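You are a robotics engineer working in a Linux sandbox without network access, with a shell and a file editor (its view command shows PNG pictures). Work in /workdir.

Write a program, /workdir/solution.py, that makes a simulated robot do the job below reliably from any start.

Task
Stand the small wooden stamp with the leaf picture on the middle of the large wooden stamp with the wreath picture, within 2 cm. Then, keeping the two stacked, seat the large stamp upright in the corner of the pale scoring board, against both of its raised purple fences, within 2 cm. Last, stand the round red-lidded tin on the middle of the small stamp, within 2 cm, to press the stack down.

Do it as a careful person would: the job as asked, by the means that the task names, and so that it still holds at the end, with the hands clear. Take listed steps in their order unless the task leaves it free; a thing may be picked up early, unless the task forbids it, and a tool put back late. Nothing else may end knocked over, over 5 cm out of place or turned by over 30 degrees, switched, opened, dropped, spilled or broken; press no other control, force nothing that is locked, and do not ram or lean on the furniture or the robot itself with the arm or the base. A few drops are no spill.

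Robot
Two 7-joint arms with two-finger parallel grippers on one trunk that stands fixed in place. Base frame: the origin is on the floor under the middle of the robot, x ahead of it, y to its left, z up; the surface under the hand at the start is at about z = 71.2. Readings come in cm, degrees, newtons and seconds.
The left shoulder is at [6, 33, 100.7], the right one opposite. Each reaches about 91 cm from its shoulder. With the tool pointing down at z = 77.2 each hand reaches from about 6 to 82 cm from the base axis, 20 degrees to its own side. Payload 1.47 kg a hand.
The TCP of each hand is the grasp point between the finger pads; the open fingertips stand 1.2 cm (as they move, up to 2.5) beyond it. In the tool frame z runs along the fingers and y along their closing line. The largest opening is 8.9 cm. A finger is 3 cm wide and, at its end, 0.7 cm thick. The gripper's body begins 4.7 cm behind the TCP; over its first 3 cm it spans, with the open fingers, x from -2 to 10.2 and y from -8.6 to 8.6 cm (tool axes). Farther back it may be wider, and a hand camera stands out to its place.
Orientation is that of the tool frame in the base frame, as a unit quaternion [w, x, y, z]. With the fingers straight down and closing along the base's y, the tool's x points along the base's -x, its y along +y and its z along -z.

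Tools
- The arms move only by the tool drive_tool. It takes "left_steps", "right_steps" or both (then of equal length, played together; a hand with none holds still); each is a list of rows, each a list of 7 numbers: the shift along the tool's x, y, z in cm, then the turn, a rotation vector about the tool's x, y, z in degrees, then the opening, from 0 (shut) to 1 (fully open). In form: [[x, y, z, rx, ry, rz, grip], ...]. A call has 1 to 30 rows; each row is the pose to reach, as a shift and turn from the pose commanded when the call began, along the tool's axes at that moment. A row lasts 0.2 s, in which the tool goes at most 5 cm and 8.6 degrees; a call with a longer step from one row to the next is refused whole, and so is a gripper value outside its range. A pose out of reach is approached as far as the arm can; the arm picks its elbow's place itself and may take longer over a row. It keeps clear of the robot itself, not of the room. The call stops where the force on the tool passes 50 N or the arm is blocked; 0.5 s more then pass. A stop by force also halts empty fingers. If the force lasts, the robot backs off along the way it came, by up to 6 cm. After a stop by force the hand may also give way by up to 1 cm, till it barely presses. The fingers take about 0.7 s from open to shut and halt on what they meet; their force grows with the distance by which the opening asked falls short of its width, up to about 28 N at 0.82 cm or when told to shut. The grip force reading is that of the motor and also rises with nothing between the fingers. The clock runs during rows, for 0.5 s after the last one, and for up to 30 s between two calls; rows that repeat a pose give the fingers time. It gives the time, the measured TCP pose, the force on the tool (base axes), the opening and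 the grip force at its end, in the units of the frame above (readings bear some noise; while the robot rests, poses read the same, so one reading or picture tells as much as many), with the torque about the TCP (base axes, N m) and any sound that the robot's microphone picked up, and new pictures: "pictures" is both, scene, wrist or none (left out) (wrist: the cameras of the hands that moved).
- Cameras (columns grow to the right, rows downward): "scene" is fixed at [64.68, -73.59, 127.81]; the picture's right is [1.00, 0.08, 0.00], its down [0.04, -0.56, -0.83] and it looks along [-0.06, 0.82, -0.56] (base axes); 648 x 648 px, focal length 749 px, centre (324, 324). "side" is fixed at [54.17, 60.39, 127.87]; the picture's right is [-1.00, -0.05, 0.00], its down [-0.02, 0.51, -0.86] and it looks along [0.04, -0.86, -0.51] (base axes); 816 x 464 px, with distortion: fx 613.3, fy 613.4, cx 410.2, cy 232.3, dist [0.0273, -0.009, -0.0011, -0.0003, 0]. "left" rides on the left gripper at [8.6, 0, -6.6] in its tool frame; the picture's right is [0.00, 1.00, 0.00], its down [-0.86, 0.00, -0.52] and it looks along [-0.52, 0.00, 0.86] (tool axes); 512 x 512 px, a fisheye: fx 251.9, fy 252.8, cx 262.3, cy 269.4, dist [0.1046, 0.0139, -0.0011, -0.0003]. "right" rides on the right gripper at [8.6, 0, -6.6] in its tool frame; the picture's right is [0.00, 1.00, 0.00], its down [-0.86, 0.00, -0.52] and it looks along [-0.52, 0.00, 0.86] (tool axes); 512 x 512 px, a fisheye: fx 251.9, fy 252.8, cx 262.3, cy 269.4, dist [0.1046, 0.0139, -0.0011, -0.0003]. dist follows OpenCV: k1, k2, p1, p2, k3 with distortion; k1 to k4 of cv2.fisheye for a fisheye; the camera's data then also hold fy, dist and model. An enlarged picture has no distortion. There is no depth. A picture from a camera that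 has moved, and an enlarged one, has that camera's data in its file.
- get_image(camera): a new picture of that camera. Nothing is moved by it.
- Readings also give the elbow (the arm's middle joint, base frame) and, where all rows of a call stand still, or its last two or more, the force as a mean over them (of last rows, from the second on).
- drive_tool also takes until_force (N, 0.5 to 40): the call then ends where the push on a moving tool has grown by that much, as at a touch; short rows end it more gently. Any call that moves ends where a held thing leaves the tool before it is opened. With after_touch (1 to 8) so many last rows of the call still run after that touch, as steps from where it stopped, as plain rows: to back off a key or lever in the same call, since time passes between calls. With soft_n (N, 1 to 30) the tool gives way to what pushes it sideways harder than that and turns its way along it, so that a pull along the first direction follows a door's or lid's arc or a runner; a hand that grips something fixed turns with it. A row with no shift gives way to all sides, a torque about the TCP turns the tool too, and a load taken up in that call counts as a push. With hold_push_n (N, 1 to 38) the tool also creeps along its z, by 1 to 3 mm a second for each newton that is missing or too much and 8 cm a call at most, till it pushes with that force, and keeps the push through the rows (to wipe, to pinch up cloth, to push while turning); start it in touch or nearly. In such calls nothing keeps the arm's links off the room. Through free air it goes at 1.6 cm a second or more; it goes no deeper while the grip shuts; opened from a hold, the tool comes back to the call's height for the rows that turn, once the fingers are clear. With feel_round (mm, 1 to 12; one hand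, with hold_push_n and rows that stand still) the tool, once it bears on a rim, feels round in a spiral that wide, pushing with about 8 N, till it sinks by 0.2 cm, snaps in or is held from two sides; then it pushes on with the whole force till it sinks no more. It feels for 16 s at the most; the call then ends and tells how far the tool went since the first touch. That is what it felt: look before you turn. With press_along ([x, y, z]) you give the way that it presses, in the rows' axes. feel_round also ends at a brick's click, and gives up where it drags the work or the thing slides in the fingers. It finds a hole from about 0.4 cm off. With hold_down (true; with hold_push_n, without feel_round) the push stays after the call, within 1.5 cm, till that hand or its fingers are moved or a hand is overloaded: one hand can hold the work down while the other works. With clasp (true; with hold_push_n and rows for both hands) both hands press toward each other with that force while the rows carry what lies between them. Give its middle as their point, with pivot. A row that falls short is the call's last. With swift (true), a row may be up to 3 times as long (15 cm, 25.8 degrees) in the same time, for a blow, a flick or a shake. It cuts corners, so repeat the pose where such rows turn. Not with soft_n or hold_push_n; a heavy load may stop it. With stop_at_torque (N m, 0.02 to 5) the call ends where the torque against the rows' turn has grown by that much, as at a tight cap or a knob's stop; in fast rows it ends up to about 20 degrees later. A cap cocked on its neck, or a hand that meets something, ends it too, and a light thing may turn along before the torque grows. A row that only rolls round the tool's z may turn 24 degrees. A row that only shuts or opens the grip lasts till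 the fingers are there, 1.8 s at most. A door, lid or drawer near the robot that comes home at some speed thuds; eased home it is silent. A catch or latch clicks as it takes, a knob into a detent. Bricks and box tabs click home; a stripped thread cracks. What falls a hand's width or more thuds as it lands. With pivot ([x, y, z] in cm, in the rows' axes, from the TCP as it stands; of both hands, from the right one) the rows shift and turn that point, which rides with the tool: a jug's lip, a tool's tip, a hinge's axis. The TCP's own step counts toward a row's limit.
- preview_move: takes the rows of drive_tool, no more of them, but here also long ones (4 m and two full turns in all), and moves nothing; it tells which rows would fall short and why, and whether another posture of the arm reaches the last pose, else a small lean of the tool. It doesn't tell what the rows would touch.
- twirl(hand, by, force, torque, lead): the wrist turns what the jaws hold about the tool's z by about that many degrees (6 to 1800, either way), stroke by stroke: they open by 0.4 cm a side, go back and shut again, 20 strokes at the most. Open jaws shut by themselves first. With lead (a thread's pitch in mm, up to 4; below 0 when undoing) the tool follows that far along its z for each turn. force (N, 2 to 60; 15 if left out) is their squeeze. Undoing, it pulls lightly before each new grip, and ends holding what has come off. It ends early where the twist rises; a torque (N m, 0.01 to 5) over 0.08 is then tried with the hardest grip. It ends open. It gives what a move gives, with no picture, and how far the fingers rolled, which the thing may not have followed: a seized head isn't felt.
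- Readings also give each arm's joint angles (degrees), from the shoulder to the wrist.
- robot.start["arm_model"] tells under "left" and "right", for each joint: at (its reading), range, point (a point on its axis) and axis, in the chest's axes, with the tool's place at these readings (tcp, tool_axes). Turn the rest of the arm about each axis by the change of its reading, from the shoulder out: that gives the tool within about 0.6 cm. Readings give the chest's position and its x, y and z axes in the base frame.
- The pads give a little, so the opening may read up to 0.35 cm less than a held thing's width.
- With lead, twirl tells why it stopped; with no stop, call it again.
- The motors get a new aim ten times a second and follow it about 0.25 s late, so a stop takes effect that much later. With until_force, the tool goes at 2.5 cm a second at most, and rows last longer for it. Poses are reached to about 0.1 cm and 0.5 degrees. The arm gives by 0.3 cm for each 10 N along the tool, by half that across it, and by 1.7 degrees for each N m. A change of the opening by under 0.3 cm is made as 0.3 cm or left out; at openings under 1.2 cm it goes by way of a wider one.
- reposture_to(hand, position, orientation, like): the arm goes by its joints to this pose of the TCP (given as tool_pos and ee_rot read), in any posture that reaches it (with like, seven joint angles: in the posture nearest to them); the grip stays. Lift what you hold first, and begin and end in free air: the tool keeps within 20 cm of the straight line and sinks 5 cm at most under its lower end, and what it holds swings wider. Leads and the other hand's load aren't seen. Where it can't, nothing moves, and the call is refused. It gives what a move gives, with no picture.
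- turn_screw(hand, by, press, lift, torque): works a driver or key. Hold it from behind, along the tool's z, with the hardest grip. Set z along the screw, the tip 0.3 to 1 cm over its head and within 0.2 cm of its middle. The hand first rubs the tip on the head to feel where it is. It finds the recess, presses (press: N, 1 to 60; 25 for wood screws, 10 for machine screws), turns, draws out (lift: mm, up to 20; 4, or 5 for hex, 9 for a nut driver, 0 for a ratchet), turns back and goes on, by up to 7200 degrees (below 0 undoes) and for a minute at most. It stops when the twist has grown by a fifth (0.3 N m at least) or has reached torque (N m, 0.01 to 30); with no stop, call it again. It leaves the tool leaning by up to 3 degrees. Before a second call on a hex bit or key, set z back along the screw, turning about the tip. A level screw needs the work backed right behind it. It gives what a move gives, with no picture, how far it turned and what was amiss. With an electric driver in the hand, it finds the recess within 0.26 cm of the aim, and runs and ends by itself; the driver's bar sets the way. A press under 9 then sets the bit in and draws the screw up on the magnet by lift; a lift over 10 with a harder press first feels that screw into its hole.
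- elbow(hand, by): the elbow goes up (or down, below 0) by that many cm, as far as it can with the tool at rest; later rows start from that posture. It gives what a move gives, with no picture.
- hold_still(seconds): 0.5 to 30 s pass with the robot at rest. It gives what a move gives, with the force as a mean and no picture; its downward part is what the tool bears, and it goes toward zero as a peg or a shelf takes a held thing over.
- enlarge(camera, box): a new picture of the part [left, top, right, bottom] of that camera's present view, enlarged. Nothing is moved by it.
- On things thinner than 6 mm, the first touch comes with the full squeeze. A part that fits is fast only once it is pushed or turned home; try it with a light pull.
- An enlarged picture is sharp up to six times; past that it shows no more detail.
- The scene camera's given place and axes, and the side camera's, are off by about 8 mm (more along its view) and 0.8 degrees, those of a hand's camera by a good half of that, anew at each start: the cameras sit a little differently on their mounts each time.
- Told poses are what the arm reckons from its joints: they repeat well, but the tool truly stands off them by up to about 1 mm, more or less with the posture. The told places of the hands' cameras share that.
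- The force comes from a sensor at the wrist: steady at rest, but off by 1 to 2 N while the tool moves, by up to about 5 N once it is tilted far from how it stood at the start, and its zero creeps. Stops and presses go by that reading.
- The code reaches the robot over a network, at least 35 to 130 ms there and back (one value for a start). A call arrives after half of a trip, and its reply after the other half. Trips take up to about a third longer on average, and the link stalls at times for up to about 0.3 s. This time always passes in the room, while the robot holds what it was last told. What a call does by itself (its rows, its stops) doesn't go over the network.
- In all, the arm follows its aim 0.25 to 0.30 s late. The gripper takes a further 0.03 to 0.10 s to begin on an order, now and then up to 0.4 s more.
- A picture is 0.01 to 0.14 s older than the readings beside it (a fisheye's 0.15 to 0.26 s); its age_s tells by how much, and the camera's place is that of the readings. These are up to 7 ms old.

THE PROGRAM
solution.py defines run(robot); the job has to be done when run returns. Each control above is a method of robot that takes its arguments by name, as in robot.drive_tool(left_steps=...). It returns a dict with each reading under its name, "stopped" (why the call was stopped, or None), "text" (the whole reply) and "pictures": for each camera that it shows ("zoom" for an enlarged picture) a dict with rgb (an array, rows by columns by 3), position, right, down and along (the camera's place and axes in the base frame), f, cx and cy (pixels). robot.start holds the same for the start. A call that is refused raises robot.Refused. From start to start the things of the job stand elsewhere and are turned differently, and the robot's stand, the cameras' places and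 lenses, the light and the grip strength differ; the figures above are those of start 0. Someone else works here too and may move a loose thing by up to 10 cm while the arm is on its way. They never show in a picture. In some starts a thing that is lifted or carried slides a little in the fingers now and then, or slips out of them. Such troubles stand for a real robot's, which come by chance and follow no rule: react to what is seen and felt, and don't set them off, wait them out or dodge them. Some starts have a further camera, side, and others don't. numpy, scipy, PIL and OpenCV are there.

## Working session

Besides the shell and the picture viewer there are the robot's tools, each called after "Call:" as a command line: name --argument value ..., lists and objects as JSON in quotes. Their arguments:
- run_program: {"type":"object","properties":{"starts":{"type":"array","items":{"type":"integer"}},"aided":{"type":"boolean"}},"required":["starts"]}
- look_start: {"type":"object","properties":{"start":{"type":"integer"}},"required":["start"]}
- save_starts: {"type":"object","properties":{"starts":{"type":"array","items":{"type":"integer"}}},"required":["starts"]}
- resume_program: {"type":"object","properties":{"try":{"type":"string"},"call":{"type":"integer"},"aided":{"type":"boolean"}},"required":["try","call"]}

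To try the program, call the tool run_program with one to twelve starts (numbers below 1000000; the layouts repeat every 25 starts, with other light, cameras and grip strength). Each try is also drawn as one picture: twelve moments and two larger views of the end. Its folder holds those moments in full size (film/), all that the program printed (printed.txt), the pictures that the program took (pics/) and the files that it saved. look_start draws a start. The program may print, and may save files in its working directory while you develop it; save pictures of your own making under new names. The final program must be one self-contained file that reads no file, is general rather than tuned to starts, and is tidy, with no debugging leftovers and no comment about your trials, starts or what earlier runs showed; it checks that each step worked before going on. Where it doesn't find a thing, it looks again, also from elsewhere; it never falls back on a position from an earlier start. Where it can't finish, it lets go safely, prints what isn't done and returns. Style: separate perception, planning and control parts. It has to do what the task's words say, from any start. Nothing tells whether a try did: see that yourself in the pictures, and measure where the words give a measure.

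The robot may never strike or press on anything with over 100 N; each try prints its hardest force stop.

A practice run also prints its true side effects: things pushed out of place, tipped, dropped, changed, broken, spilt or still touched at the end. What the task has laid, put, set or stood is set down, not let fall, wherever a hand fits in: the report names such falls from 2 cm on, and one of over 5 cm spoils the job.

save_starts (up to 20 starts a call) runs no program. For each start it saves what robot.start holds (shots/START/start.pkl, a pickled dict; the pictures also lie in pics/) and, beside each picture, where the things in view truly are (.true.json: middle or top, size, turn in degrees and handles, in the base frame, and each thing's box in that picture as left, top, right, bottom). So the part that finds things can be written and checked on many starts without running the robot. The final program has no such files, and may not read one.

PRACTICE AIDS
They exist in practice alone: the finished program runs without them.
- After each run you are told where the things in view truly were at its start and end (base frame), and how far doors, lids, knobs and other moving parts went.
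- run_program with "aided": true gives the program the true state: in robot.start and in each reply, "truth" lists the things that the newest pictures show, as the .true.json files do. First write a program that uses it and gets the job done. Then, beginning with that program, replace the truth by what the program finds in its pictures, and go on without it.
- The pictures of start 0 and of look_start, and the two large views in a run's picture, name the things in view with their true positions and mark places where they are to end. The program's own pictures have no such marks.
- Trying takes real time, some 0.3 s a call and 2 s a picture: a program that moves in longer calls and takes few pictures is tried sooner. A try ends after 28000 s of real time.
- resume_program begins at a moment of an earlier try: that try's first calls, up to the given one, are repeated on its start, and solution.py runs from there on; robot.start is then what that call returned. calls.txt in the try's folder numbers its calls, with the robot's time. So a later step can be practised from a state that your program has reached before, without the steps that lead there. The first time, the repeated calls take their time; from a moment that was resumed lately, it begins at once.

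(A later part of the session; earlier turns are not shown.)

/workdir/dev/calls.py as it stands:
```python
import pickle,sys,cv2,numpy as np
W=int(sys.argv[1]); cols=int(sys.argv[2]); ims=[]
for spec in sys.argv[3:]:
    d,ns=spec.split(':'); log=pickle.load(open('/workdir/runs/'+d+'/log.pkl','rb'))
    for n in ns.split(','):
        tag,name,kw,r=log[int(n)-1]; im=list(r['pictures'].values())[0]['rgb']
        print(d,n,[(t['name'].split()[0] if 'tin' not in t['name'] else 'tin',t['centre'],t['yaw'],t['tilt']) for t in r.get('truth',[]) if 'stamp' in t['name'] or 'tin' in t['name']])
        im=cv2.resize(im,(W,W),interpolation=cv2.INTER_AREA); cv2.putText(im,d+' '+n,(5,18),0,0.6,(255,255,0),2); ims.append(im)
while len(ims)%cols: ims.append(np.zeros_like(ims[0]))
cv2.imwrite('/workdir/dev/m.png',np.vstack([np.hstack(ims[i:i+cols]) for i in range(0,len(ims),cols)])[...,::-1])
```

```bash
cd /workdir; cut -c1-220 runs/007_start11/trace.txt | head -150
```

```text
1 use>move t=2.6 l p=[41.95, 42.03, 97.98] o=8.88 g=0.0 F=[0.3, 0.1, 0.0] q=[65, -51, -60, 131, -43, 83, -156] el=[1, 54, 121] 
2 use>survey>move t=6.0 r p=[56.04, -14.04, 91.97] o=8.88 g=0.0 F=[-0.2, 0.1, -0.7] q=[78, 32, -68, 105, 32, 66, -91] el=[14, -17, 125] 
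4 use>survey>move t=9.5 r p=[53.95, -27.98, 91.98] o=8.88 g=0.0 F=[-0.2, 0.0, -0.3] q=[110, 36, -101, 141, 67, 29, -40] el=[5, -16, 125] 
6 use>survey>move t=11.8 r p=[69.96, -17.95, 89.92] o=8.88 g=0.1 F=[-0.2, 0.1, -0.4] q=[76, 55, -71, 106, 66, 32, -12] el=[17, -10, 116] 
8 use>survey>move t=13.9 r p=[59.98, -5.98, 83.99] o=8.88 g=0.0 F=[0.3, -0.3, -0.8] q=[95, 57, -59, 115, 107, 3, -42] el=[8, -7, 114] 
10 use>survey>move t=16.0 r p=[54.01, 7.96, 90.08] o=8.88 g=0.1 F=[-0.1, -0.2, -0.3] q=[103, 42, -65, 113, 68, 24, -33] el=[6, -11, 121] 
   look 11 use>survey: wrea [64.6, -0.6, 72.4] e=[-0.0, 0.0, 0.0] y=0 | tin [48.1, -19.3, 73.0] e=[-0.0, 0.0, 0.0] y=0
   look 11 use>survey: scor [81.1, -4.9, 71.8] e=[-0.0, 0.1, -0.0] y=0 | wrea [64.6, -0.6, 72.4] e=[-0.0, 0.0, 0.0] y=0 | tin [48.1, -19.3, 73.0] e=[-0.0, 0.0, 0.0] y=0
   look 11 use>survey: scor [81.1, -4.9, 71.8] e=[-0.0, 0.1, 0.0] y=0 | leaf [68.4, 9.2, 72.4] e=[-0.0, -0.0, 0.0] y=-0
   look 11 use>survey: scor [81.3, -5.0, 71.8] e=[0.2, 0.0, 0.0] y=0 | wrea [64.6, -0.6, 72.4] e=[-0.0, 0.0, 0.0] y=0 | leaf [68.4, 9.2, 72.4] e=[-0.0, -0.0, 0.0] y=-0
   look 11 use>survey: scor [81.1, -5.0, 71.8] e=[0.0, -0.0, -0.0] y=-0 | wrea [64.6, -0.6, 72.4] e=[-0.0, 0.0, 0.0] y=0 | leaf [68.4, 9.2, 72.4] e=[-0.0, -0.0, 0.0] y=-0
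   PLAN leaf stamp right tilt 30 heading 6
12 pick_up>travel>move t=31.0 r p=[67.82, 9.11, 80.72] o=8.88 g=0.0 F=[-0.1, 0.7, -0.8] q=[76, 73, -62, 74, 62, 40, 6] el=[18, -6, 107] 
   look 13 pick_up>confirm>look: scor [81.1, -5.0, 71.8] e=[-0.0, 0.0, 0.0] y=0 | leaf [69.0, 6.3, 72.4] e=[-0.9, 3.4, 0.0] y=2 BAD
14 recover>let_go>move t=34.2 r p=[67.74, 9.24, 86.78] o=8.88 g=0.0 F=[-0.2, 0.4, -0.6] q=[77, 67, -65, 75, 57, 45, 7] el=[17, -7, 110] 
   PLAN leaf stamp right tilt 30 heading 1
15 pick_up>travel>move t=35.9 r p=[68.44, 6.25, 80.74] o=8.88 g=0.1 F=[-0.2, 0.1, -0.8] q=[76, 73, -64, 77, 61, 40, 9] el=[18, -6, 107] 
   look 16 pick_up>confirm>look: scor [81.0, -5.0, 71.8] e=[-0.1, 0.0, -0.0] y=0 | leaf [70.2, 1.7, 72.4] e=[-0.0, 0.1, 0.0] y=0
17 recover>let_go>move t=39.2 r p=[68.46, 6.33, 86.78] o=8.88 g=0.0 F=[-0.2, 0.4, -0.8] q=[77, 68, -68, 77, 58, 46, 10] el=[17, -7, 110] 
   PLAN leaf stamp right tilt 45 heading -2
18 pick_up>travel>move t=40.8 r p=[69.49, 1.65, 80.7] o=8.88 g=0.1 F=[-0.3, 0.1, -0.5] q=[82, 75, -63, 90, 71, 19, 3] el=[15, -5, 106] 
   look 19 pick_up>confirm>look: scor [81.0, -5.0, 71.8] e=[-0.1, 0.0, -0.0] y=0 | wrea [64.5, -0.6, 72.4] e=[-0.1, 0.0, 0.0] y=0 | leaf [70.2, 1.7, 72.4] e=[-0.0, 0.1, 0.0] y=0
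20 pick_up>move t=43.2 r p=[69.51, 1.67, 80.74] o=5.41 g=0.1 F=[-0.2, 0.3, -0.5] q=[82, 75, -63, 90, 71, 19, 3] el=[15, -5, 106] 
21 pick_up>feel t=46.6 r p=[69.56, 1.71, 74.75] o=5.41 g=0.0 F=[-0.1, 0.5, -0.5] q=[78, 80, -57, 86, 73, 14, 3] el=[16, -5, 103] 
   look 22 pick_up>confirm>look: scor [81.0, -5.0, 71.8] e=[-0.1, 0.0, -0.0] y=0 | leaf [70.1, 1.7, 72.4] e=[-0.1, 0.1, 0.0] y=0
23 pick_up>set_opening t=49.5 r p=[69.53, 1.72, 74.67] o=3.61 g=22.3 F=[0.0, 0.5, -0.3] q=[78, 80, -57, 86, 73, 14, 3] el=[16, -5, 103] 
24 bring_over_goal>travel>carry>move t=54.5 r p=[58.8, -7.02, 76.45] o=3.61 g=22.6 F=[0.2, -0.2, -0.8] q=[76, 49, -56, 121, 125, 47, -115] el=[16, -11, 118] 
   look 25 bring_over_goal>check_load>look: scor [81.1, -5.0, 71.8] e=[0.0, -0.0, -0.0] y=0 | wrea [64.5, -0.7, 72.4] e=[-0.1, -0.1, 0.0] y=0 | leaf [59.1, -6.6, 74.1] e=[-0.2, -0.1, -0.1] y=-0
26 bring_over_goal>travel>carry>move t=57.7 r p=[64.11, -1.06, 78.71] o=3.61 g=22.6 F=[-0.1, -0.1, -0.8] q=[73, 55, -54, 106, 120, 42, -103] el=[17, -10, 115] 
   look 27 bring_over_goal>check_load>look: scor [81.0, -5.1, 71.8] e=[-0.1, -0.1, -0.0] y=0 | leaf [64.4, -0.7, 76.2] e=[-0.2, -0.1, -0.1] y=-0
28 set_down>carry>move t=59.5 r p=[64.23, -1.1, 78.71] o=3.61 g=21.9 F=[-0.4, -0.1, -0.7] q=[73, 55, -54, 106, 118, 43, -102] el=[18, -10, 115] 
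29 set_down>feel t=63.2 r p=[64.12, -1.13, 77.28] o=3.61 g=22.7 F=[-0.5, 0.3, 0.1] q=[72, 56, -53, 106, 120, 43, -104] el=[18, -10, 114] stopped in row 16 (right hand): the force on the tool changed by as much as was ask
30 let_go>set_opening t=64.6 r p=[64.13, -1.13, 77.28] o=5.41 g=0.0 F=[-0.4, 0.1, -0.4] q=[72, 56, -53, 106, 120, 43, -104] el=[18, -10, 114] 
31 let_go>move t=66.6 r p=[64.18, -1.13, 83.22] o=5.41 g=0.0 F=[-0.3, -0.2, -0.9] q=[75, 49, -57, 108, 111, 42, -98] el=[17, -11, 118] 
32 review>travel>move t=68.2 r p=[60.71, -2.66, 86.08] o=8.88 g=0.0 F=[-0.2, 0.1, -0.2] q=[89, 48, -66, 111, 79, 35, -50] el=[11, -10, 119] 
   look 33 review>look: scor [81.1, -5.0, 71.8] e=[-0.0, 0.0, -0.0] y=0 | wrea [64.5, -0.6, 72.4] e=[-0.1, -0.0, 0.0] y=0 | leaf [64.5, -0.6, 74.8] e=[-0.1, 0.0, 0.0] y=0
   PLAN wreath stamp right tilt 60 heading 48
34 pick_up>travel>move t=72.4 r p=[64.15, -1.08, 80.37] o=8.88 g=0.0 F=[-0.2, 0.2, -0.4] q=[74, 53, -55, 113, 142, 52, -121] el=[17, -10, 116] 
   look 35 pick_up>confirm>look: scor [81.0, -5.1, 71.8] e=[-0.1, -0.1, -0.0] y=-0 | leaf [64.5, -0.6, 74.8] e=[-0.1, -0.0, 0.0] y=0
36 pick_up>move t=74.8 r p=[64.13, -1.13, 80.38] o=6.39 g=0.1 F=[0.2, 0.2, -0.4] q=[73, 53, -55, 113, 141, 53, -121] el=[17, -10, 116] 
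37 pick_up>feel t=78.1 r p=[64.09, -1.15, 74.36] o=6.39 g=0.1 F=[0.0, -0.2, -0.4] q=[70, 61, -50, 110, 148, 55, -125] el=[19, -9, 112] 
   look 38 pick_up>confirm>look: scor [80.9, -5.1, 71.8] e=[-0.2, -0.1, -0.0] y=0 | leaf [64.5, -0.7, 74.8] e=[-0.1, -0.1, 0.0] y=0
39 pick_up>set_opening t=80.7 r p=[64.06, -1.11, 74.39] o=4.6 g=25.4 F=[-0.4, -0.4, -0.2] q=[70, 60, -50, 110, 148, 54, -125] el=[19, -9, 112] 
40 bring_over_goal>travel>carry>move t=85.2 r p=[75.64, 0.48, 77.65] o=4.6 g=24.8 F=[0.0, 0.3, -0.8] q=[51, 84, -37, 39, 151, -24, -98] el=[27, -12, 100] 
   look 41 bring_over_goal>check_load>look: scor [80.9, -4.9, 71.8] e=[-0.2, 0.1, -0.0] y=0 | wrea? [76.2, 0.5, 75.7] e=[-0.2, -0.0, -0.0] y=-0 | leaf [76.2, 0.5, 78.0] e=[-0.2, 0.1, -0.1] y=0
42 bring_over_goal>travel>carry>move t=87.4 r p=[76.63, 0.39, 77.82] o=4.6 g=24.5 F=[-0.1, 0.1, -0.7] q=[43, 87, -18, 28, 131, -31, -95] el=[29, -14, 97] 
43 recover>travel>carry>move t=90.3 r p=[66.4, -0.16, 76.07] o=4.6 g=24.7 F=[-0.5, 0.1, -1.0] q=[88, 83, -67, 103, 160, 37, -91] el=[12, -4, 102] 
44 recover>set_down>carry>move t=91.3 r p=[66.5, -0.35, 76.05] o=4.6 g=25.3 F=[-0.1, 0.3, -0.8] q=[88, 83, -67, 104, 160, 38, -91] el=[12, -4, 102] 
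45 recover>set_down>feel t=95.3 r p=[66.43, -0.25, 74.38] o=4.6 g=24.7 F=[-0.2, 0.4, 0.1] q=[88, 85, -66, 102, 162, 38, -92] el=[12, -4, 101] stopped in row 17 (right hand): the force on the tool changed by as much as wa
46 recover>let_go>set_opening t=96.7 r p=[66.43, -0.25, 74.38] o=6.39 g=0.1 F=[-0.2, 0.1, -0.4] q=[88, 85, -66, 102, 162, 38, -92] el=[12, -4, 101] 
47 recover>let_go>move t=98.7 r p=[66.42, -0.22, 80.43] o=6.39 g=0.2 F=[-0.3, -0.1, -0.6] q=[90, 78, -69, 106, 153, 38, -89] el=[11, -4, 105] 
48 review>travel>move t=100.3 r p=[63.33, -1.99, 85.93] o=8.88 g=0.1 F=[-0.3, 0.5, -0.3] q=[87, 60, -74, 105, 87, 46, -50] el=[12, -7, 114] 
   look 49 review>look: scor [80.9, -4.8, 71.8] e=[-0.1, 0.1, -0.0] y=0 | wrea [67.1, 0.1, 72.4] e=[-0.0, 0.0, 0.0] y=0 | leaf [67.0, 0.1, 74.8] e=[-0.1, 0.0, 0.0] y=0
   PLAN wreath stamp right tilt 60 heading 28
50 pick_up>travel>move t=104.6 r p=[66.54, -0.12, 80.34] o=8.88 g=0.0 F=[-0.1, -0.1, -0.7] q=[88, 75, -67, 105, 153, 36, -93] el=[12, -4, 106] 
   look 51 pick_up>confirm>look: scor [80.8, -4.9, 71.8] e=[-0.2, -0.0, -0.0] y=0 | leaf [67.0, 0.0, 74.8] e=[-0.1, -0.1, 0.0] y=0
52 pick_up>move t=107.0 r p=[66.53, -0.33, 80.35] o=6.39 g=0.1 F=[-0.4, 0.0, -0.2] q=[88, 74, -67, 106, 153, 36, -93] el=[12, -4, 107] 
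53 pick_up>feel t=110.2 r p=[66.54, -0.21, 74.35] o=6.39 g=0.0 F=[-0.2, -0.1, -0.2] q=[86, 82, -64, 102, 163, 36, -96] el=[13, -4, 102] 
   look 54 pick_up>confirm>look: scor [80.8, -4.9, 71.8] e=[-0.2, -0.0, -0.0] y=0 | leaf [66.9, 0.1, 74.8] e=[-0.2, -0.0, 0.0] y=0
55 pick_up>set_opening t=112.9 r p=[66.54, -0.21, 74.36] o=4.6 g=25.2 F=[-0.3, 0.0, 0.0] q=[86, 82, -64, 102, 163, 36, -96] el=[13, -4, 102] 
56 bring_over_goal>travel>carry>move t=116.0 r p=[75.47, 0.66, 77.68] o=4.6 g=25.0 F=[-0.4, 0.3, -1.1] q=[50, 81, -25, 43, 127, -26, -82] el=[27, -12, 100] 
   look 57 bring_over_goal>check_load>look: scor [80.8, -4.8, 71.8] e=[-0.2, 0.1, -0.0] y=0 | wrea? [76.0, 0.6, 75.7] e=[-0.1, -0.1, 0.0] y=1 | leaf [76.0, 0.7, 78.0] e=[-0.2, -0.0, -0.1] y=0
58 bring_over_goal>travel>carry>move t=117.9 r p=[76.52, 0.53, 77.83] o=4.6 g=24.7 F=[-0.6, 0.2, -1.0] q=[41, 86, -4, 28, 113, -34, -90] el=[29, -14, 97] 
59 recover>travel>carry>move t=121.2 r p=[66.51, -0.14, 76.0] o=4.6 g=24.6 F=[0.2, -0.1, -0.6] q=[19, 57, 14, 109, 6, -45, -15] el=[32, -23, 112] 
60 recover>set_down>carry>move t=122.2 r p=[66.51, -0.27, 75.98] o=4.6 g=24.3 F=[-0.3, 0.0, -0.9] q=[18, 57, 14, 109, 5, -45, -15] el=[32, -23, 112] 
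61 recover>set_down>feel t=126.2 r p=[66.55, -0.25, 74.42] o=4.6 g=24.9 F=[-0.3, 0.0, 0.2] q=[18, 60, 14, 107, 5, -46, -15] el=[32, -23, 111] stopped in row 17 (right hand): the force on the tool changed by as much as wa
62 recover>let_go>set_opening t=127.6 r p=[66.55, -0.25, 74.42] o=6.39 g=0.0 F=[-0.5, -0.1, -0.3] q=[18, 60, 14, 107, 5, -46, -15] el=[32, -23, 111] 
63 recover>let_go>move t=129.6 r p=[66.49, -0.24, 80.4] o=6.39 g=0.1 F=[-0.2, 0.4, -0.3] q=[18, 50, 14, 113, 7, -42, -15] el=[30, -24, 116] 
64 review>travel>move t=131.4 r p=[63.44, -1.99, 85.99] o=8.88 g=0.0 F=[-0.2, 0.5, -0.5] q=[40, 28, -11, 111, 17, 12, -13] el=[21, -22, 124] 
   look 65 review>look: scor [80.9, -4.9, 71.8] e=[-0.1, 0.0, -0.0] y=0 | wrea [67.0, -0.0, 72.4] e=[-0.1, -0.1, 0.0] y=0 | leaf [67.0, 0.0, 74.8] e=[-0.1, 0.0, 0.0] y=0
   PLAN wreath stamp right tilt 60 heading 28
66 pick_up>travel>move t=135.2 r p=[66.44, -0.29, 80.4] o=8.88 g=0.1 F=[-0.2, 0.5, -0.2] q=[16, 50, 18, 113, 9, -42, -18] el=[30, -25, 116] 
   look 67 pick_up>confirm>look: scor [80.9, -4.9, 71.8] e=[-0.1, 0.0, -0.0] y=0 | leaf [67.0, 0.0, 74.8] e=[-0.1, 0.0, 0.0] y=0
68 pick_up>move t=137.2 r p=[66.34, -0.37, 80.41] o=6.39 g=0.1 F=[-0.3, 0.4, -0.4] q=[16, 50, 18, 113, 9, -42, -18] el=[30, -25, 116] 
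69 pick_up>feel t=140.6 r p=[66.41, -0.36, 74.35] o=6.39 g=0.2 F=[-0.1, 0.5, -0.3] q=[17, 60, 16, 107, 6, -47, -18] el=[32, -24, 111] 
   look 70 pick_up>confirm>look: scor [80.8, -4.9, 71.8] e=[-0.2, -0.0, -0.0] y=0 | leaf [66.9, 0.0, 74.8] e=[-0.2, 0.0, 0.0] y=0
71 pick_up>set_opening t=143.0 r p=[66.39, -0.35, 74.36] o=4.6 g=25.0 F=[0.0, 0.4, 0.0] q=[17, 60, 16, 107, 6, -47, -18] el=[32, -24, 111] 
72 bring_over_goal>travel>carry>move t=145.1 r p=[71.95, 0.22, 77.73] o=3.61 g=0.1 F=[-0.5, 0.7, -0.1] q=[34, 61, 6, 89, 42, -37, -28] el=[29, -17, 110] stopped in row 8 (right hand): the held thing left the tool; the co
73 recover>let_go>set_opening t=146.7 r p=[71.93, 0.25, 77.74] o=6.39 g=0.1 F=[-0.4, 0.8, -0.2] q=[34, 61, 6, 89, 42, -37, -28] el=[29, -17, 110] 
74 recover>let_go>move t=148.7 r p=[71.87, 0.21, 83.72] o=6.39 g=0.0 F=[-0.5, 0.3, -0.3] q=[36, 52, 3, 93, 48, -33, -32] el=[27, -17, 114] 
75 review>travel>move t=150.7 r p=[68.97, -1.48, 89.44] o=8.88 g=0.1 F=[-0.2, 0.4, -0.3] q=[61, 41, -41, 94, 48, 30, -30] el=[20, -15, 120] 
   look 76 review>look: scor [81.1, -4.9, 71.8] e=[0.1, 0.0, 0.0] y=0 | wrea [71.1, 0.1, 72.4] e=[0.0, -0.1, 0.0] y=0 | leaf [71.9, 0.2, 74.8] e=[0.0, -0.0, 0.0] y=-0
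   PLAN wreath stamp right tilt 60 heading 15
77 pick_up>travel>move t=155.0 r p=[70.52, -0.06, 80.36] o=8.88 g=0.1 F=[-0.5, 0.5, -0.5] q=[14, 60, 32, 94, 39, -46, -47] el=[32, -24, 111] 
   look 78 pick_up>confirm>look: scor [80.9, -4.8, 71.8] e=[-0.1, 0.1, -0.0] y=0 | leaf [71.8, 0.3, 74.8] e=[-0.1, 0.1, 0.0] y=-0
79 pick_up>move t=157.0 r p=[70.4, -0.03, 80.38] o=6.39 g=0.1 F=[-0.6, 0.2, -0.1] q=[14, 60, 32, 95, 38, -46, -46] el=[32, -24, 111] 
80 pick_up>feel t=160.2 r p=[70.37, -0.0, 74.35] o=6.39 g=0.1 F=[-0.2, 0.9, -0.5] q=[16, 69, 30, 90, 32, -48, -43] el=[33, -23, 107] 
   look 81 pick_up>confirm>look: scor [80.8, -4.9, 71.8] e=[-0.2, 0.0, -0.0] y=0 | leaf [71.7, 0.3, 74.8] e=[-0.2, 0.1, 0.0] y=-0
82 pick_up>set_opening t=163.1 r p=[70.36, -0.0, 74.36] o=4.6 g=24.5 F=[-0.2, 0.7, -0.6] q=[16, 69, 30, 90, 32, -48, -43] el=[33, -23, 107] 
83 bring_over_goal>travel>carry>move t=164.7 r p=[72.52, 0.23, 77.67] o=3.61 g=0.0 F=[-0.3, 0.4, -0.8] q=[21, 68, 28, 80, 47, -46, -51] el=[32, -20, 107] stopped in row 6 (right hand): the held thing left the tool; the c
84 recover>let_go>set_opening t=166.3 r p=[72.52, 0.23, 77.68] o=6.39 g=0.0 F=[-0.4, 0.5, -0.7] q=[21, 68, 28, 80, 47, -46, -51] el=[32, -20, 107] 
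85 recover>let_go>move t=168.3 r p=[72.52, 0.21, 83.68] o=6.39 g=0.2 F=[-0.8, 0.7, -0.5] q=[21, 59, 28, 84, 55, -44, -56] el=[31, -21, 112] 
86 review>travel>move t=170.8 r p=[70.18, -1.53, 89.34] o=8.88 g=0.1 F=[-0.2, 0.6, -0.6] q=[61, 44, -44, 90, 52, 32, -32] el=[20, -14, 119] 
   look 87 review>look: scor [80.9, -4.8, 71.8] e=[-0.1, 0.1, 0.0] y=0 | wrea [70.8, 0.2, 72.4] e=[-0.2, -0.1, 0.0] y=0 | leaf [72.6, 0.3, 74.8] e=[-0.1, 0.0, 0.0] y=-0
   PLAN leaf stamp right tilt 30 heading 9
88 pick_up>travel>move t=174.8 r p=[72.03, 0.32, 83.16] o=8.88 g=0.1 F=[-0.2, 0.4, -0.5] q=[64, 59, -48, 82, 50, 31, -5] el=[22, -11, 113] 
   look 89 pick_up>confirm>look: scor [80.9, -4.8, 71.8] e=[-0.1, 0.1, 0.0] y=0 | wrea [71.0, 0.4, 72.4] e=[-0.0, 0.1, 0.0] y=2 | leaf [72.6, 0.3, 74.8] e=[-0.1, -0.0, 0.0] y=-0
90 pick_up>move t=177.7 r p=[72.04, 0.21, 83.15] o=5.41 g=0.1 F=[-0.5, 0.7, -0.5] q=[64, 59, -48, 82, 50, 31, -5] el=[22, -11, 113] 
91 pick_up>feel t=180.9 r p=[72.07, 0.17, 77.19] o=5.41 g=0.0 F=[-0.6, 0.7, -0.2] q=[61, 65, -45, 80, 54, 26, -8] el=[23, -10, 110] 
   look 92 pick_up>confirm>look: scor [80.8, -4.9, 71.8] e=[-0.2, 0.0, -0.0] y=0 | leaf [72.5, 0.3, 74.8] e=[-0.2, -0.0, 0.0] y=-0
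93 pick_up>set_opening t=183.7 r p=[72.07, 0.17, 77.21] o=3.61 g=22.3 F=[-0.4, 0.7, -0.2] q=[61, 65, -45, 80, 54, 26, -8] el=[23, -10, 110] 
94 bring_over_goal>travel>carry>move t=186.7 r p=[62.69, -1.77, 76.43] o=3.61 g=22.2 F=[-0.2, 0.6, -0.5] q=[68, 49, -36, 105, 64, 12, -26] el=[18, -11, 117] 
   look 95 bring_over_goal>check_load>look: scor [81.0, -4.9, 71.8] e=[-0.0, 0.0, 0.0] y=0 | wrea [70.9, 0.3, 72.4] e=[-0.1, -0.0, 0.0] y=0 | leaf [63.1, -1.6, 74.0] e=[-0.2, -0.0, -0.0] y=0
96 bring_over_goal>travel>carry>move t=190.2 r p=[70.37, 0.3, 78.81] o=3.61 g=22.2 F=[-0.4, 0.4, -0.4] q=[63, 59, -43, 86, 55, 24, -14] el=[22, -10, 112] 
   look 97 bring_over_goal>check_load>look: scor [80.9, -4.8, 71.8] e=[-0.1, 0.1, 0.0] y=0 | leaf [70.8, 0.4, 76.4] e=[-0.1, 0.0, -0.0] y=0
98 set_down>carry>move t=192.2 r p=[70.49, 0.12, 78.79] o=3.61 g=22.2 F=[-0.6, 0.6, -0.9] q=[63, 59, -43, 86, 55, 24, -14] el=[22, -10, 112] 
99 set_down>feel t=196.2 r p=[70.42, 0.15, 77.22] o=3.61 g=22.0 F=[-0.6, 0.7, -0.2] q=[62, 61, -42, 85, 56, 23, -14] el=[22, -10, 112] stopped in row 17 (right hand): the force on the tool changed by as much as was asked
100 let_go>set_opening t=197.6 r p=[70.42, 0.15, 77.22] o=5.41 g=0.0 F=[-0.5, 1.0, -0.7] q=[62, 61, -42, 85, 56, 23, -14] el=[22, -10, 112] 
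101 let_go>move t=199.6 r p=[70.44, 0.16, 83.24] o=5.41 g=0.1 F=[-0.2, 0.5, -0.5] q=[65, 55, -46, 87, 51, 28, -11] el=[21, -11, 115] 
102 review>travel>move t=200.9 r p=[67.17, -1.7, 85.93] o=8.88 g=0.1 F=[-0.6, 0.7, -0.1] q=[63, 42, -40, 98, 54, 26, -36] el=[19, -15, 120] 
   look 103 review>look: scor [80.9, -4.8, 71.8] e=[-0.1, 0.1, 0.0] y=0 | wrea [70.9, 0.3, 72.4] e=[-0.1, 0.0, 0.0] y=0 | leaf [70.9, 0.3, 74.8] e=[-0.1, 0.0, 0.0] y=0
   PLAN wreath stamp right tilt 60 heading 12
104 pick_up>travel>move t=205.4 r p=[70.39, 0.26, 80.48] o=8.88 g=0.0 F=[-0.4, 0.1, -0.2] q=[23, 58, 22, 93, 44, -44, -41] el=[30, -21, 112] 
   look 105 pick_up>confirm>look: scor [80.9, -4.8, 71.8] e=[-0.1, 0.1, 0.0] y=0 | leaf [70.9, 0.3, 74.8] e=[-0.1, 0.0, 0.0] y=0
106 pick_up>move t=207.9 r p=[70.27, 0.15, 80.48] o=6.39 g=0.0 F=[-0.5, 0.5, -0.6] q=[22, 58, 23, 94, 43, -44, -40] el=[31, -21, 112] 
107 pick_up>feel t=211.3 r p=[70.27, 0.22, 74.34] o=6.39 g=0.2 F=[-0.5, 0.4, -0.6] q=[23, 68, 21, 89, 37, -47, -36] el=[32, -20, 107] 
   look 108 pick_up>confirm>look: scor [80.8, -5.0, 71.8] e=[-0.2, -0.1, -0.0] y=0 | leaf [70.8, 0.2, 74.8] e=[-0.2, -0.1, 0.0] y=0
109 pick_up>set_opening t=214.2 r p=[70.27, 0.2, 74.37] o=4.6 g=21.9 F=[-0.9, 0.3, -0.4] q=[24, 67, 21, 88, 38, -46, -36] el=[32, -20, 107] 
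110 bring_over_goal>travel>carry>move t=216.6 r p=[75.38, 0.65, 77.69] o=4.6 g=22.5 F=[-0.5, 0.2, -1.2] q=[36, 77, 12, 51, 78, -40, -66] el=[30, -15, 102] 
   look 111 bring_over_goal>check_load>look: scor [80.8, -4.8, 71.8] e=[-0.2, 0.1, -0.0] y=0 | wrea? [76.0, 0.7, 75.7] e=[-0.2, 0.1, -0.1] y=-0 | leaf [76.0, 0.7, 78.1] e=[-0.2, 0.1, -0.1] y=-0
112 bring_over_goal>travel>carry>move t=218.3 r p=[76.72, 0.53, 77.78] o=4.6 g=22.5 F=[-0.4, 0.4, -1.2] q=[36, 86, 15, 31, 90, -39, -85] el=[29, -14, 98] 
113 recover>travel>carry>move t=221.2 r p=[66.46, -0.26, 75.91] o=4.6 g=22.3 F=[-0.5, -0.1, -0.6] q=[15, 58, 19, 109, 8, -46, -21] el=[32, -24, 112] 
114 recover>set_down>carry>move t=222.2 r p=[66.44, -0.31, 75.95] o=4.6 g=22.5 F=[-0.5, 0.0, -1.1] q=[14, 58, 19, 109, 7, -46, -21] el=[32, -25, 112] 
115 recover>set_down>feel t=226.0 r p=[66.48, -0.31, 74.36] o=4.6 g=22.3 F=[-0.1, 0.2, 0.0] q=[14, 61, 19, 107, 6, -47, -20] el=[33, -24, 111] stopped in row 16 (right hand): the force on the tool changed by as much as w
116 recover>let_go>set_opening t=227.4 r p=[66.48, -0.31, 74.36] o=6.39 g=0.0 F=[-0.3, 0.2, -0.4] q=[14, 61, 19, 107, 6, -47, -20] el=[33, -24, 111] 
117 recover>let_go>move t=229.4 r p=[66.4, -0.33, 80.34] o=6.39 g=0.1 F=[-0.4, 0.6, -0.9] q=[14, 50, 20, 113, 9, -42, -20] el=[31, -25, 116] 
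118 review>travel>move t=231.2 r p=[63.31, -1.95, 85.95] o=8.88 g=0.1 F=[-0.5, 0.6, -0.5] q=[46, 28, -16, 111, 25, 13, -18] el=[20, -21, 124] 
   look 119 review>look: scor [80.9, -4.9, 71.8] e=[-0.1, 0.0, -0.0] y=0 | wrea [67.1, 0.0, 72.4] e=[-0.1, 0.0, 0.0] y=-0 | leaf [67.1, 0.0, 74.8] e=[-0.1, 0.0, 0.0] y=-0
   PLAN wreath stamp right tilt 60 heading 29
120 pick_up>travel>move t=234.8 r p=[66.66, -0.25, 80.46] o=8.88 g=0.0 F=[-0.7, 0.3, -0.9] q=[9, 53, 28, 112, 13, -43, -29] el=[31, -27, 115] 
   look 121 pick_up>confirm>look: scor [80.9, -4.8, 71.8] e=[-0.1, 0.1, -0.0] y=0 | leaf [67.0, 0.1, 74.8] e=[-0.2, 0.1, 0.0] y=-0
122 pick_up>move t=236.8 r p=[66.55, -0.26, 80.43] o=6.39 g=0.0 F=[0.1, 0.3, -0.5] q=[8, 52, 28, 112, 12, -43, -29] el=[32, -27, 115] 
123 pick_up>feel t=240.2 r p=[66.52, -0.23, 74.36] o=6.39 g=0.0 F=[-0.3, 0.2, -0.6] q=[10, 62, 26, 107, 8, -47, -28] el=[33, -26, 110] 
   look 124 pick_up>confirm>look: scor [80.9, -4.9, 71.8] e=[-0.1, 0.0, -0.0] y=0 | leaf [67.0, 0.0, 74.8] e=[-0.2, 0.0, 0.0] y=-0
125 pick_up>set_opening t=243.2 r p=[66.5, -0.23, 74.38] o=4.6 g=22.7 F=[-0.5, 0.2, -0.4] q=[10, 62, 26, 107, 9, -47, -28] el=[33, -26, 110] 
126 bring_over_goal>travel>carry>move t=246.4 r p=[75.48, 0.75, 77.71] o=4.6 g=22.8 F=[-0.9, 0.5, -1.2] q=[38, 78, 8, 49, 84, -38, -68] el=[29, -14, 102] 
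   look 127 bring_over_goal>check_load>look: scor [80.8, -4.9, 71.8] e=[-0.2, 0.0, -0.0] y=0 | wrea? [76.1, 0.7, 75.7] e=[-0.1, 0.0, 0.0] y=-0 | leaf [76.0, 0.8, 78.1] e=[-0.2, 0.1, -0.0] y=-0
128 bring_over_goal>travel>carry>move t=248.1 r p=[76.65, 0.58, 77.83] o=4.6 g=22.1 F=[-0.1, 0.5, -1.0] q=[36, 86, 14, 31, 91, -39, -85] el=[29, -14, 98] 
129 recover>travel>carry>move t=250.9 r p=[66.38, -0.29, 76.04] o=4.6 g=22.9 F=[-0.3, 0.2, -0.8] q=[15, 58, 18, 109, 7, -46, -20] el=[32, -24, 112] 
130 recover>set_down>carry>move t=251.9 r p=[66.41, -0.3, 76.04] o=4.6 g=22.7 F=[-0.4, 0.3, -0.9] q=[15, 58, 18, 109, 7, -46, -20] el=[32, -24, 112] 
131 recover>set_down>feel t=255.8 r p=[66.49, -0.32, 74.39] o=4.6 g=22.0 F=[-0.3, 0.4, 0.2] q=[15, 60, 18, 107, 5, -46, -20] el=[33, -24, 111] stopped in row 17 (right hand): the force on the tool changed by as much as w
132 recover>let_go>set_opening t=257.2 r p=[66.49, -0.32, 74.39] o=6.39 g=0.1 F=[-0.5, 0.1, -0.1] q=[15, 60, 18, 107, 5, -46, -20] el=[33, -24, 111] 
133 recover>let_go>move t=259.2 r p=[66.46, -0.32, 80.37] o=6.39 g=0.0 F=[-0.5, 0.2, -0.7] q=[15, 50, 19, 113, 8, -42, -19] el=[30, -25, 116] 
134 review>travel>move t=260.8 r p=[63.32, -2.06, 86.02] o=8.88 g=0.1 F=[0.0, 0.2, 0.1] q=[44, 28, -15, 111, 24, 12, -17] el=[20, -21, 124] 
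   look 135 review>look: scor [81.0, -4.7, 71.8] e=[0.0, 0.2, 0.0] y=1 | wrea [66.9, 0.1, 72.4] e=[-0.2, 0.1, 0.0] y=0 | leaf [67.0, 0.1, 74.8] e=[-0.1, 0.1, 0.0] y=0
   PLAN wreath stamp right tilt 60 heading 29
136 pick_up>travel>move t=265.0 r p=[66.4, -0.16, 80.27] o=8.88 g=0.1 F=[-0.1, 0.6, -0.6] q=[10, 52, 25, 112, 10, -43, -26] el=[31, -26, 115] 
   look 137 pick_up>confirm>look: scor [81.1, -4.7, 71.8] e=[0.1, 0.2, 0.0] y=0 | leaf [67.0, 0.1, 74.8] e=[-0.1, 0.1, 0.0] y=0
138 pick_up>move t=267.3 r p=[66.39, -0.13, 80.33] o=6.39 g=0.1 F=[-0.1, 0.7, -0.8] q=[10, 52, 25, 112, 10, -43, -26] el=[31, -26, 115] 
139 pick_up>feel t=270.5 r p=[66.47, -0.22, 74.35] o=6.39 g=0.0 F=[-0.4, 0.6, -0.3] q=[10, 62, 25, 107, 7, -46, -28] el=[33, -26, 110] 
```

```bash
cd /workdir; ls runs/007_start11 runs/007_start11/film; cat dev/events.py; python - <<'E'
import pickle,numpy as np
s=pickle.load(open('shots/0/start.pkl','rb'))
print([k for k in s])
m=s['arm_model']; print(m.keys()); 
for k,v in m['right'].items(): print(k,v)
E
```

```text
runs/007_start11:
calls.txt
film
film.png
log.pkl
pics
printed.txt
solution.py
trace.txt

runs/007_start11/film:
00_0s.png
01_39s.png
02_63s.png
03_87s.png
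04_113s.png
05_135s.png
06_171s.png
07_205s.png
08_257s.png
09_321s.png
10_378s.png
11_444s.png
import pickle,sys,numpy as np,glob
from scipy.spatial.transform import Rotation as Ro
N={'leaf stamp':'leaf','wreath stamp':'wreath','sealed brads tin':'tin','scoring board':'board','sealed ink pad':'ink'}
def rot(q): return Ro.from_quat([q[1],q[2],q[3],q[0]]).as_matrix()
for d in sys.argv[1:]:
    log=pickle.load(open(d+'/log.pkl','rb')); T={}; out=[]; rel=None; elb=200; held=None; off=None
    for tag,r in log:
        p,R=np.array(r['right_tool_pos']),rot(r['right_ee_rot']); elb=min(elb,r['right_elbow'][2])
        if tag.startswith('shut'): held=tag.split()[1]; rel=None
        if tag.startswith('open'): held=None
        for t in r['truth']:
            k=N.get(t['name'])
            if not k or 'centre' not in t: continue
            c=np.array(t['centre'])
            if k==held:
                x=R.T@(c-p)
                if rel is not None and (np.linalg.norm(x-rel)>0.25 or t['tilt']>2): out.append(f"{tag}: in-hand {np.round(x-rel,1)} tilt {t['tilt']}")
                rel=x
            elif k in T and np.linalg.norm(c-T[k])>0.7 and not(held=='wreath' and k=='leaf'): out.append(f"{tag}: {k} moved {np.round(c-T[k],1)} hand dist {np.linalg.norm(p-T[k]):.0f}")
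            T[k]=c
        if held=='wreath':
            o=np.linalg.norm((T['leaf']-T['wreath'])[:2])
            if off is not None and abs(o-off)>0.15: out.append(f'{tag}: leaf off {o:.1f}')
            off=o
    print(d,'elbow min',elb,*out,sep='\n   ' if out else ' ')
['stopped', 'text', 't', 'left_tool_pos', 'left_ee_rot', 'left_force', 'left_wrist_torque', 'left_opening', 'left_finger_force', 'left_joint angles', 'left_elbow', 'right_tool_pos', 'right_ee_rot', 'right_force', 'right_wrist_torque', 'right_opening', 'right_finger_force', 'right_joint angles', 'right_elbow', 'chest position', 'chest axes', 'pictures', 'arm_model']
dict_keys(['left', 'right'])
at [-59.73, 25.83, 78.79, 113.64, -28.39, 64.0, -148.81]
range [[-175.0, 175.0], [-116.0, 118.0], [-175.0, 175.0], [-3.0, 181.0], [-175.0, 175.0], [-95.0, 178.0], [-175.0, 175.0]]
point [[6.0, -33.0, 0.0], [6.0, -33.0, 0.0], [12.44, -44.02, 26.37], [17.35, -42.22, 25.93], [48.14, -27.88, 17.04], [48.14, -27.88, 17.04], [54.64, -23.95, 7.34]]
axis [[0.0, 0.0, 1.0], [0.8636, 0.5041, 0.0], [0.2196, -0.3762, 0.9001], [-0.2772, 0.8605, 0.4273], [0.7688, 0.4654, -0.4385], [-0.5178, 0.8555, 0.0], [-0.0002, -0.0001, -1.0]]
slides [False, False, False, False, False, False, False]
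tcp [54.64, -23.95, -7.64]
tool_axes [[-1.0, 0.0001, 0.0002], [0.0001, 1.0, -0.0001], [-0.0002, -0.0001, -1.0]]
```

```bash
cd /workdir; python dev/calls.py 400 4 007_start8:$(python - <<'E'
import pickle
log=pickle.load(open('/workdir/runs/007_start8/log.pkl','rb'))
ns=[i+1 for i,x in enumerate(log) if x[1]=='get_image' and 'survey' not in x[0]]
print(','.join(map(str,ns[:4])))
E
) 007_start7:$(python - <<'E'
import pickle
log=pickle.load(open('/workdir/runs/007_start7/log.pkl','rb'))
ns=[i+1 for i,x in enumerate(log) if x[1]=='get_image' and 'survey' not in x[0]]
print(','.join(map(str,ns[-11:-7])))
E
); sed -n 12,32p runs/007_start8/trace.txt | cut -c1-250
```

```text
007_start8 13 [('leaf', [61.7, 4.2, 72.4], -156.0, 0), ('wreath', [58.6, -10.3, 72.4], 29.0, 0), ('tin', [48.1, -21.8, 73.0], -65.0, 0)]
007_start8 16 [('leaf', [61.7, 4.2, 72.4], -156.0, 0), ('wreath', [58.6, -10.3, 72.4], 29.0, 0), ('tin', [48.1, -21.8, 73.0], -65.0, 0)]
007_start8 22 [('leaf', [64.7, 2.4, 73.0], -151.0, 90), ('wreath', [58.6, -10.3, 72.4], 29.0, 0), ('tin', [48.1, -21.8, 73.0], -65.0, 0)]
007_start8 24 [('leaf', [64.7, 2.4, 73.0], -151.0, 90), ('wreath', [58.6, -10.3, 72.4], 29.0, 0), ('tin', [48.1, -21.8, 73.0], -65.0, 0)]
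007_start7 41 [('leaf', [64.4, -7.5, 74.8], -172.0, 0), ('wreath', [64.4, -7.4, 72.4], 98.0, 0), ('tin', [81.3, -25.0, 73.0], 90.0, 0)]
007_start7 47 [('leaf', [76.8, -5.2, 73.6], 38.0, 180), ('wreath', [69.5, -6.2, 73.0], 94.0, 20), ('tin', [81.3, -25.0, 73.0], 90.0, 0)]
007_start7 49 [('leaf', [76.8, -5.2, 73.6], 38.0, 180), ('wreath', [69.5, -6.2, 73.0], 94.0, 20), ('tin', [81.3, -25.0, 73.0], 90.0, 0)]
007_start7 51 [('leaf', [76.8, -5.2, 73.6], 38.0, 180), ('wreath', [69.5, -6.2, 73.0], 94.0, 20), ('tin', [81.3, -25.0, 73.0], 90.0, 0)]
   PLAN leaf stamp right tilt 60 heading 24
12 pick_up>travel>move t=27.9 r p=[61.17, 3.97, 80.44] o=8.87 g=0.0 F=[2.0, -0.2, 1.0] q=[27, 49, 18, 115, 27, -48, -22] el=[28, -20, 116] 
   look 13 pick_up>confirm>look: scor [70.1, -10.0, 71.8] e=[0.1, 0.0, 0.0] y=0 | leaf [61.7, 4.3, 72.4] e=[-0.0, 0.1, 0.0] y=-0
14 pick_up>move t=29.8 r p=[61.02, 4.0, 80.4] o=5.41 g=0.0 F=[2.0, -0.3, 1.0] q=[28, 49, 18, 115, 27, -49, -22] el=[28, -20, 116] 
15 pick_up>feel t=33.0 r p=[60.97, 4.03, 74.48] o=5.41 g=0.0 F=[2.1, -0.7, 1.1] q=[29, 59, 16, 110, 24, -52, -21] el=[30, -18, 112] 
   look 16 pick_up>confirm>look: scor [70.1, -10.0, 71.8] e=[0.1, -0.0, 0.0] y=0 | leaf [61.7, 4.2, 72.4] e=[0.0, 0.0, 0.0] y=-0
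17 pick_up>set_opening t=35.8 r p=[60.97, 4.03, 74.5] o=3.6 g=22.2 F=[2.1, -0.5, 1.3] q=[29, 59, 16, 110, 24, -52, -21] el=[30, -18, 112] 
18 bring_over_goal>travel>carry>move t=37.8 r p=[57.96, -1.69, 77.76] o=2.69 g=0.1 F=[2.0, -0.5, 1.1] q=[21, 48, 17, 127, 16, -57, -16] el=[29, -22, 116] stopped in row 8 (right hand): the held thing left the tool; the commanded pose is now the
19 recover>let_go>set_opening t=39.2 r p=[57.94, -1.68, 77.73] o=5.41 g=0.2 F=[2.0, -0.4, 1.0] q=[21, 49, 17, 127, 16, -57, -16] el=[29, -22, 116] 
20 recover>let_go>move t=41.2 r p=[57.91, -1.7, 83.76] o=5.41 g=0.1 F=[2.1, -0.3, 1.0] q=[21, 37, 18, 132, 19, -51, -17] el=[26, -24, 121] 
21 review>travel>move t=43.0 r p=[55.14, -3.62, 86.85] o=8.87 g=0.1 F=[1.6, -0.1, 0.4] q=[59, 16, -25, 129, 31, 8, -24] el=[14, -23, 128] 
   look 22 review>look: scor [70.0, -9.8, 71.8] e=[-0.0, 0.2, -0.0] y=0 | wrea [58.6, -10.2, 72.4] e=[-0.0, 0.1, 0.0] y=-0
23 review>travel>move t=47.3 r p=[44.08, -22.82, 84.84] o=8.87 g=0.1 F=[1.4, -0.1, 0.7] q=[58, -14, -58, 158, -82, 3, 64] el=[7, -39, 130] 
   look 24 review>look: scor [70.2, -10.0, 71.8] e=[0.2, -0.0, -0.0] y=-0 | wrea [58.7, -10.3, 72.4] e=[0.1, 0.0, 0.0] y=-0 | tin [48.2, -21.8, 73.0] e=[0.1, -0.0, 0.0] y=0
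25 review>travel>move t=50.6 r p=[53.97, -28.0, 92.03] o=8.87 g=0.0 F=[1.3, 0.3, 0.9] q=[70, -17, -67, 143, -51, 20, 45] el=[8, -41, 129] 
   look 26 review>look: scor [70.1, -10.0, 71.8] e=[0.1, -0.0, 0.0] y=-0 | wrea [58.7, -10.3, 72.4] e=[0.1, 0.0, 0.0] y=-0 | tin [48.2, -21.8, 73.0] e=[0.1, -0.0, 0.0] y=0
27 review>travel>move t=54.6 r p=[70.08, -17.98, 89.94] o=8.87 g=0.0 F=[1.1, 0.0, 1.1] q=[57, 33, -45, 111, 15, 14, 20] el=[19, -19, 123] 
   look 28 review>look: scor [70.1, -9.9, 71.8] e=[0.1, 0.1, 0.0] y=0
29 review>travel>move t=58.1 r p=[59.95, -5.99, 84.07] o=8.87 g=0.0 F=[1.8, -0.1, 1.6] q=[85, 43, -51, 130, 20, -16, 31] el=[12, -11, 120] 
   look 30 review>look: scor [70.1, -9.9, 71.8] e=[0.1, 0.1, 0.0] y=0 | wrea [58.7, -10.3, 72.4] e=[0.1, 0.0, 0.0] y=-0
31 review>travel>move t=61.1 r p=[54.0, 7.95, 90.04] o=8.87 g=0.0 F=[1.2, -0.2, 0.6] q=[68, 21, -27, 120, 6, 8, 9] el=[14, -20, 126] 
```

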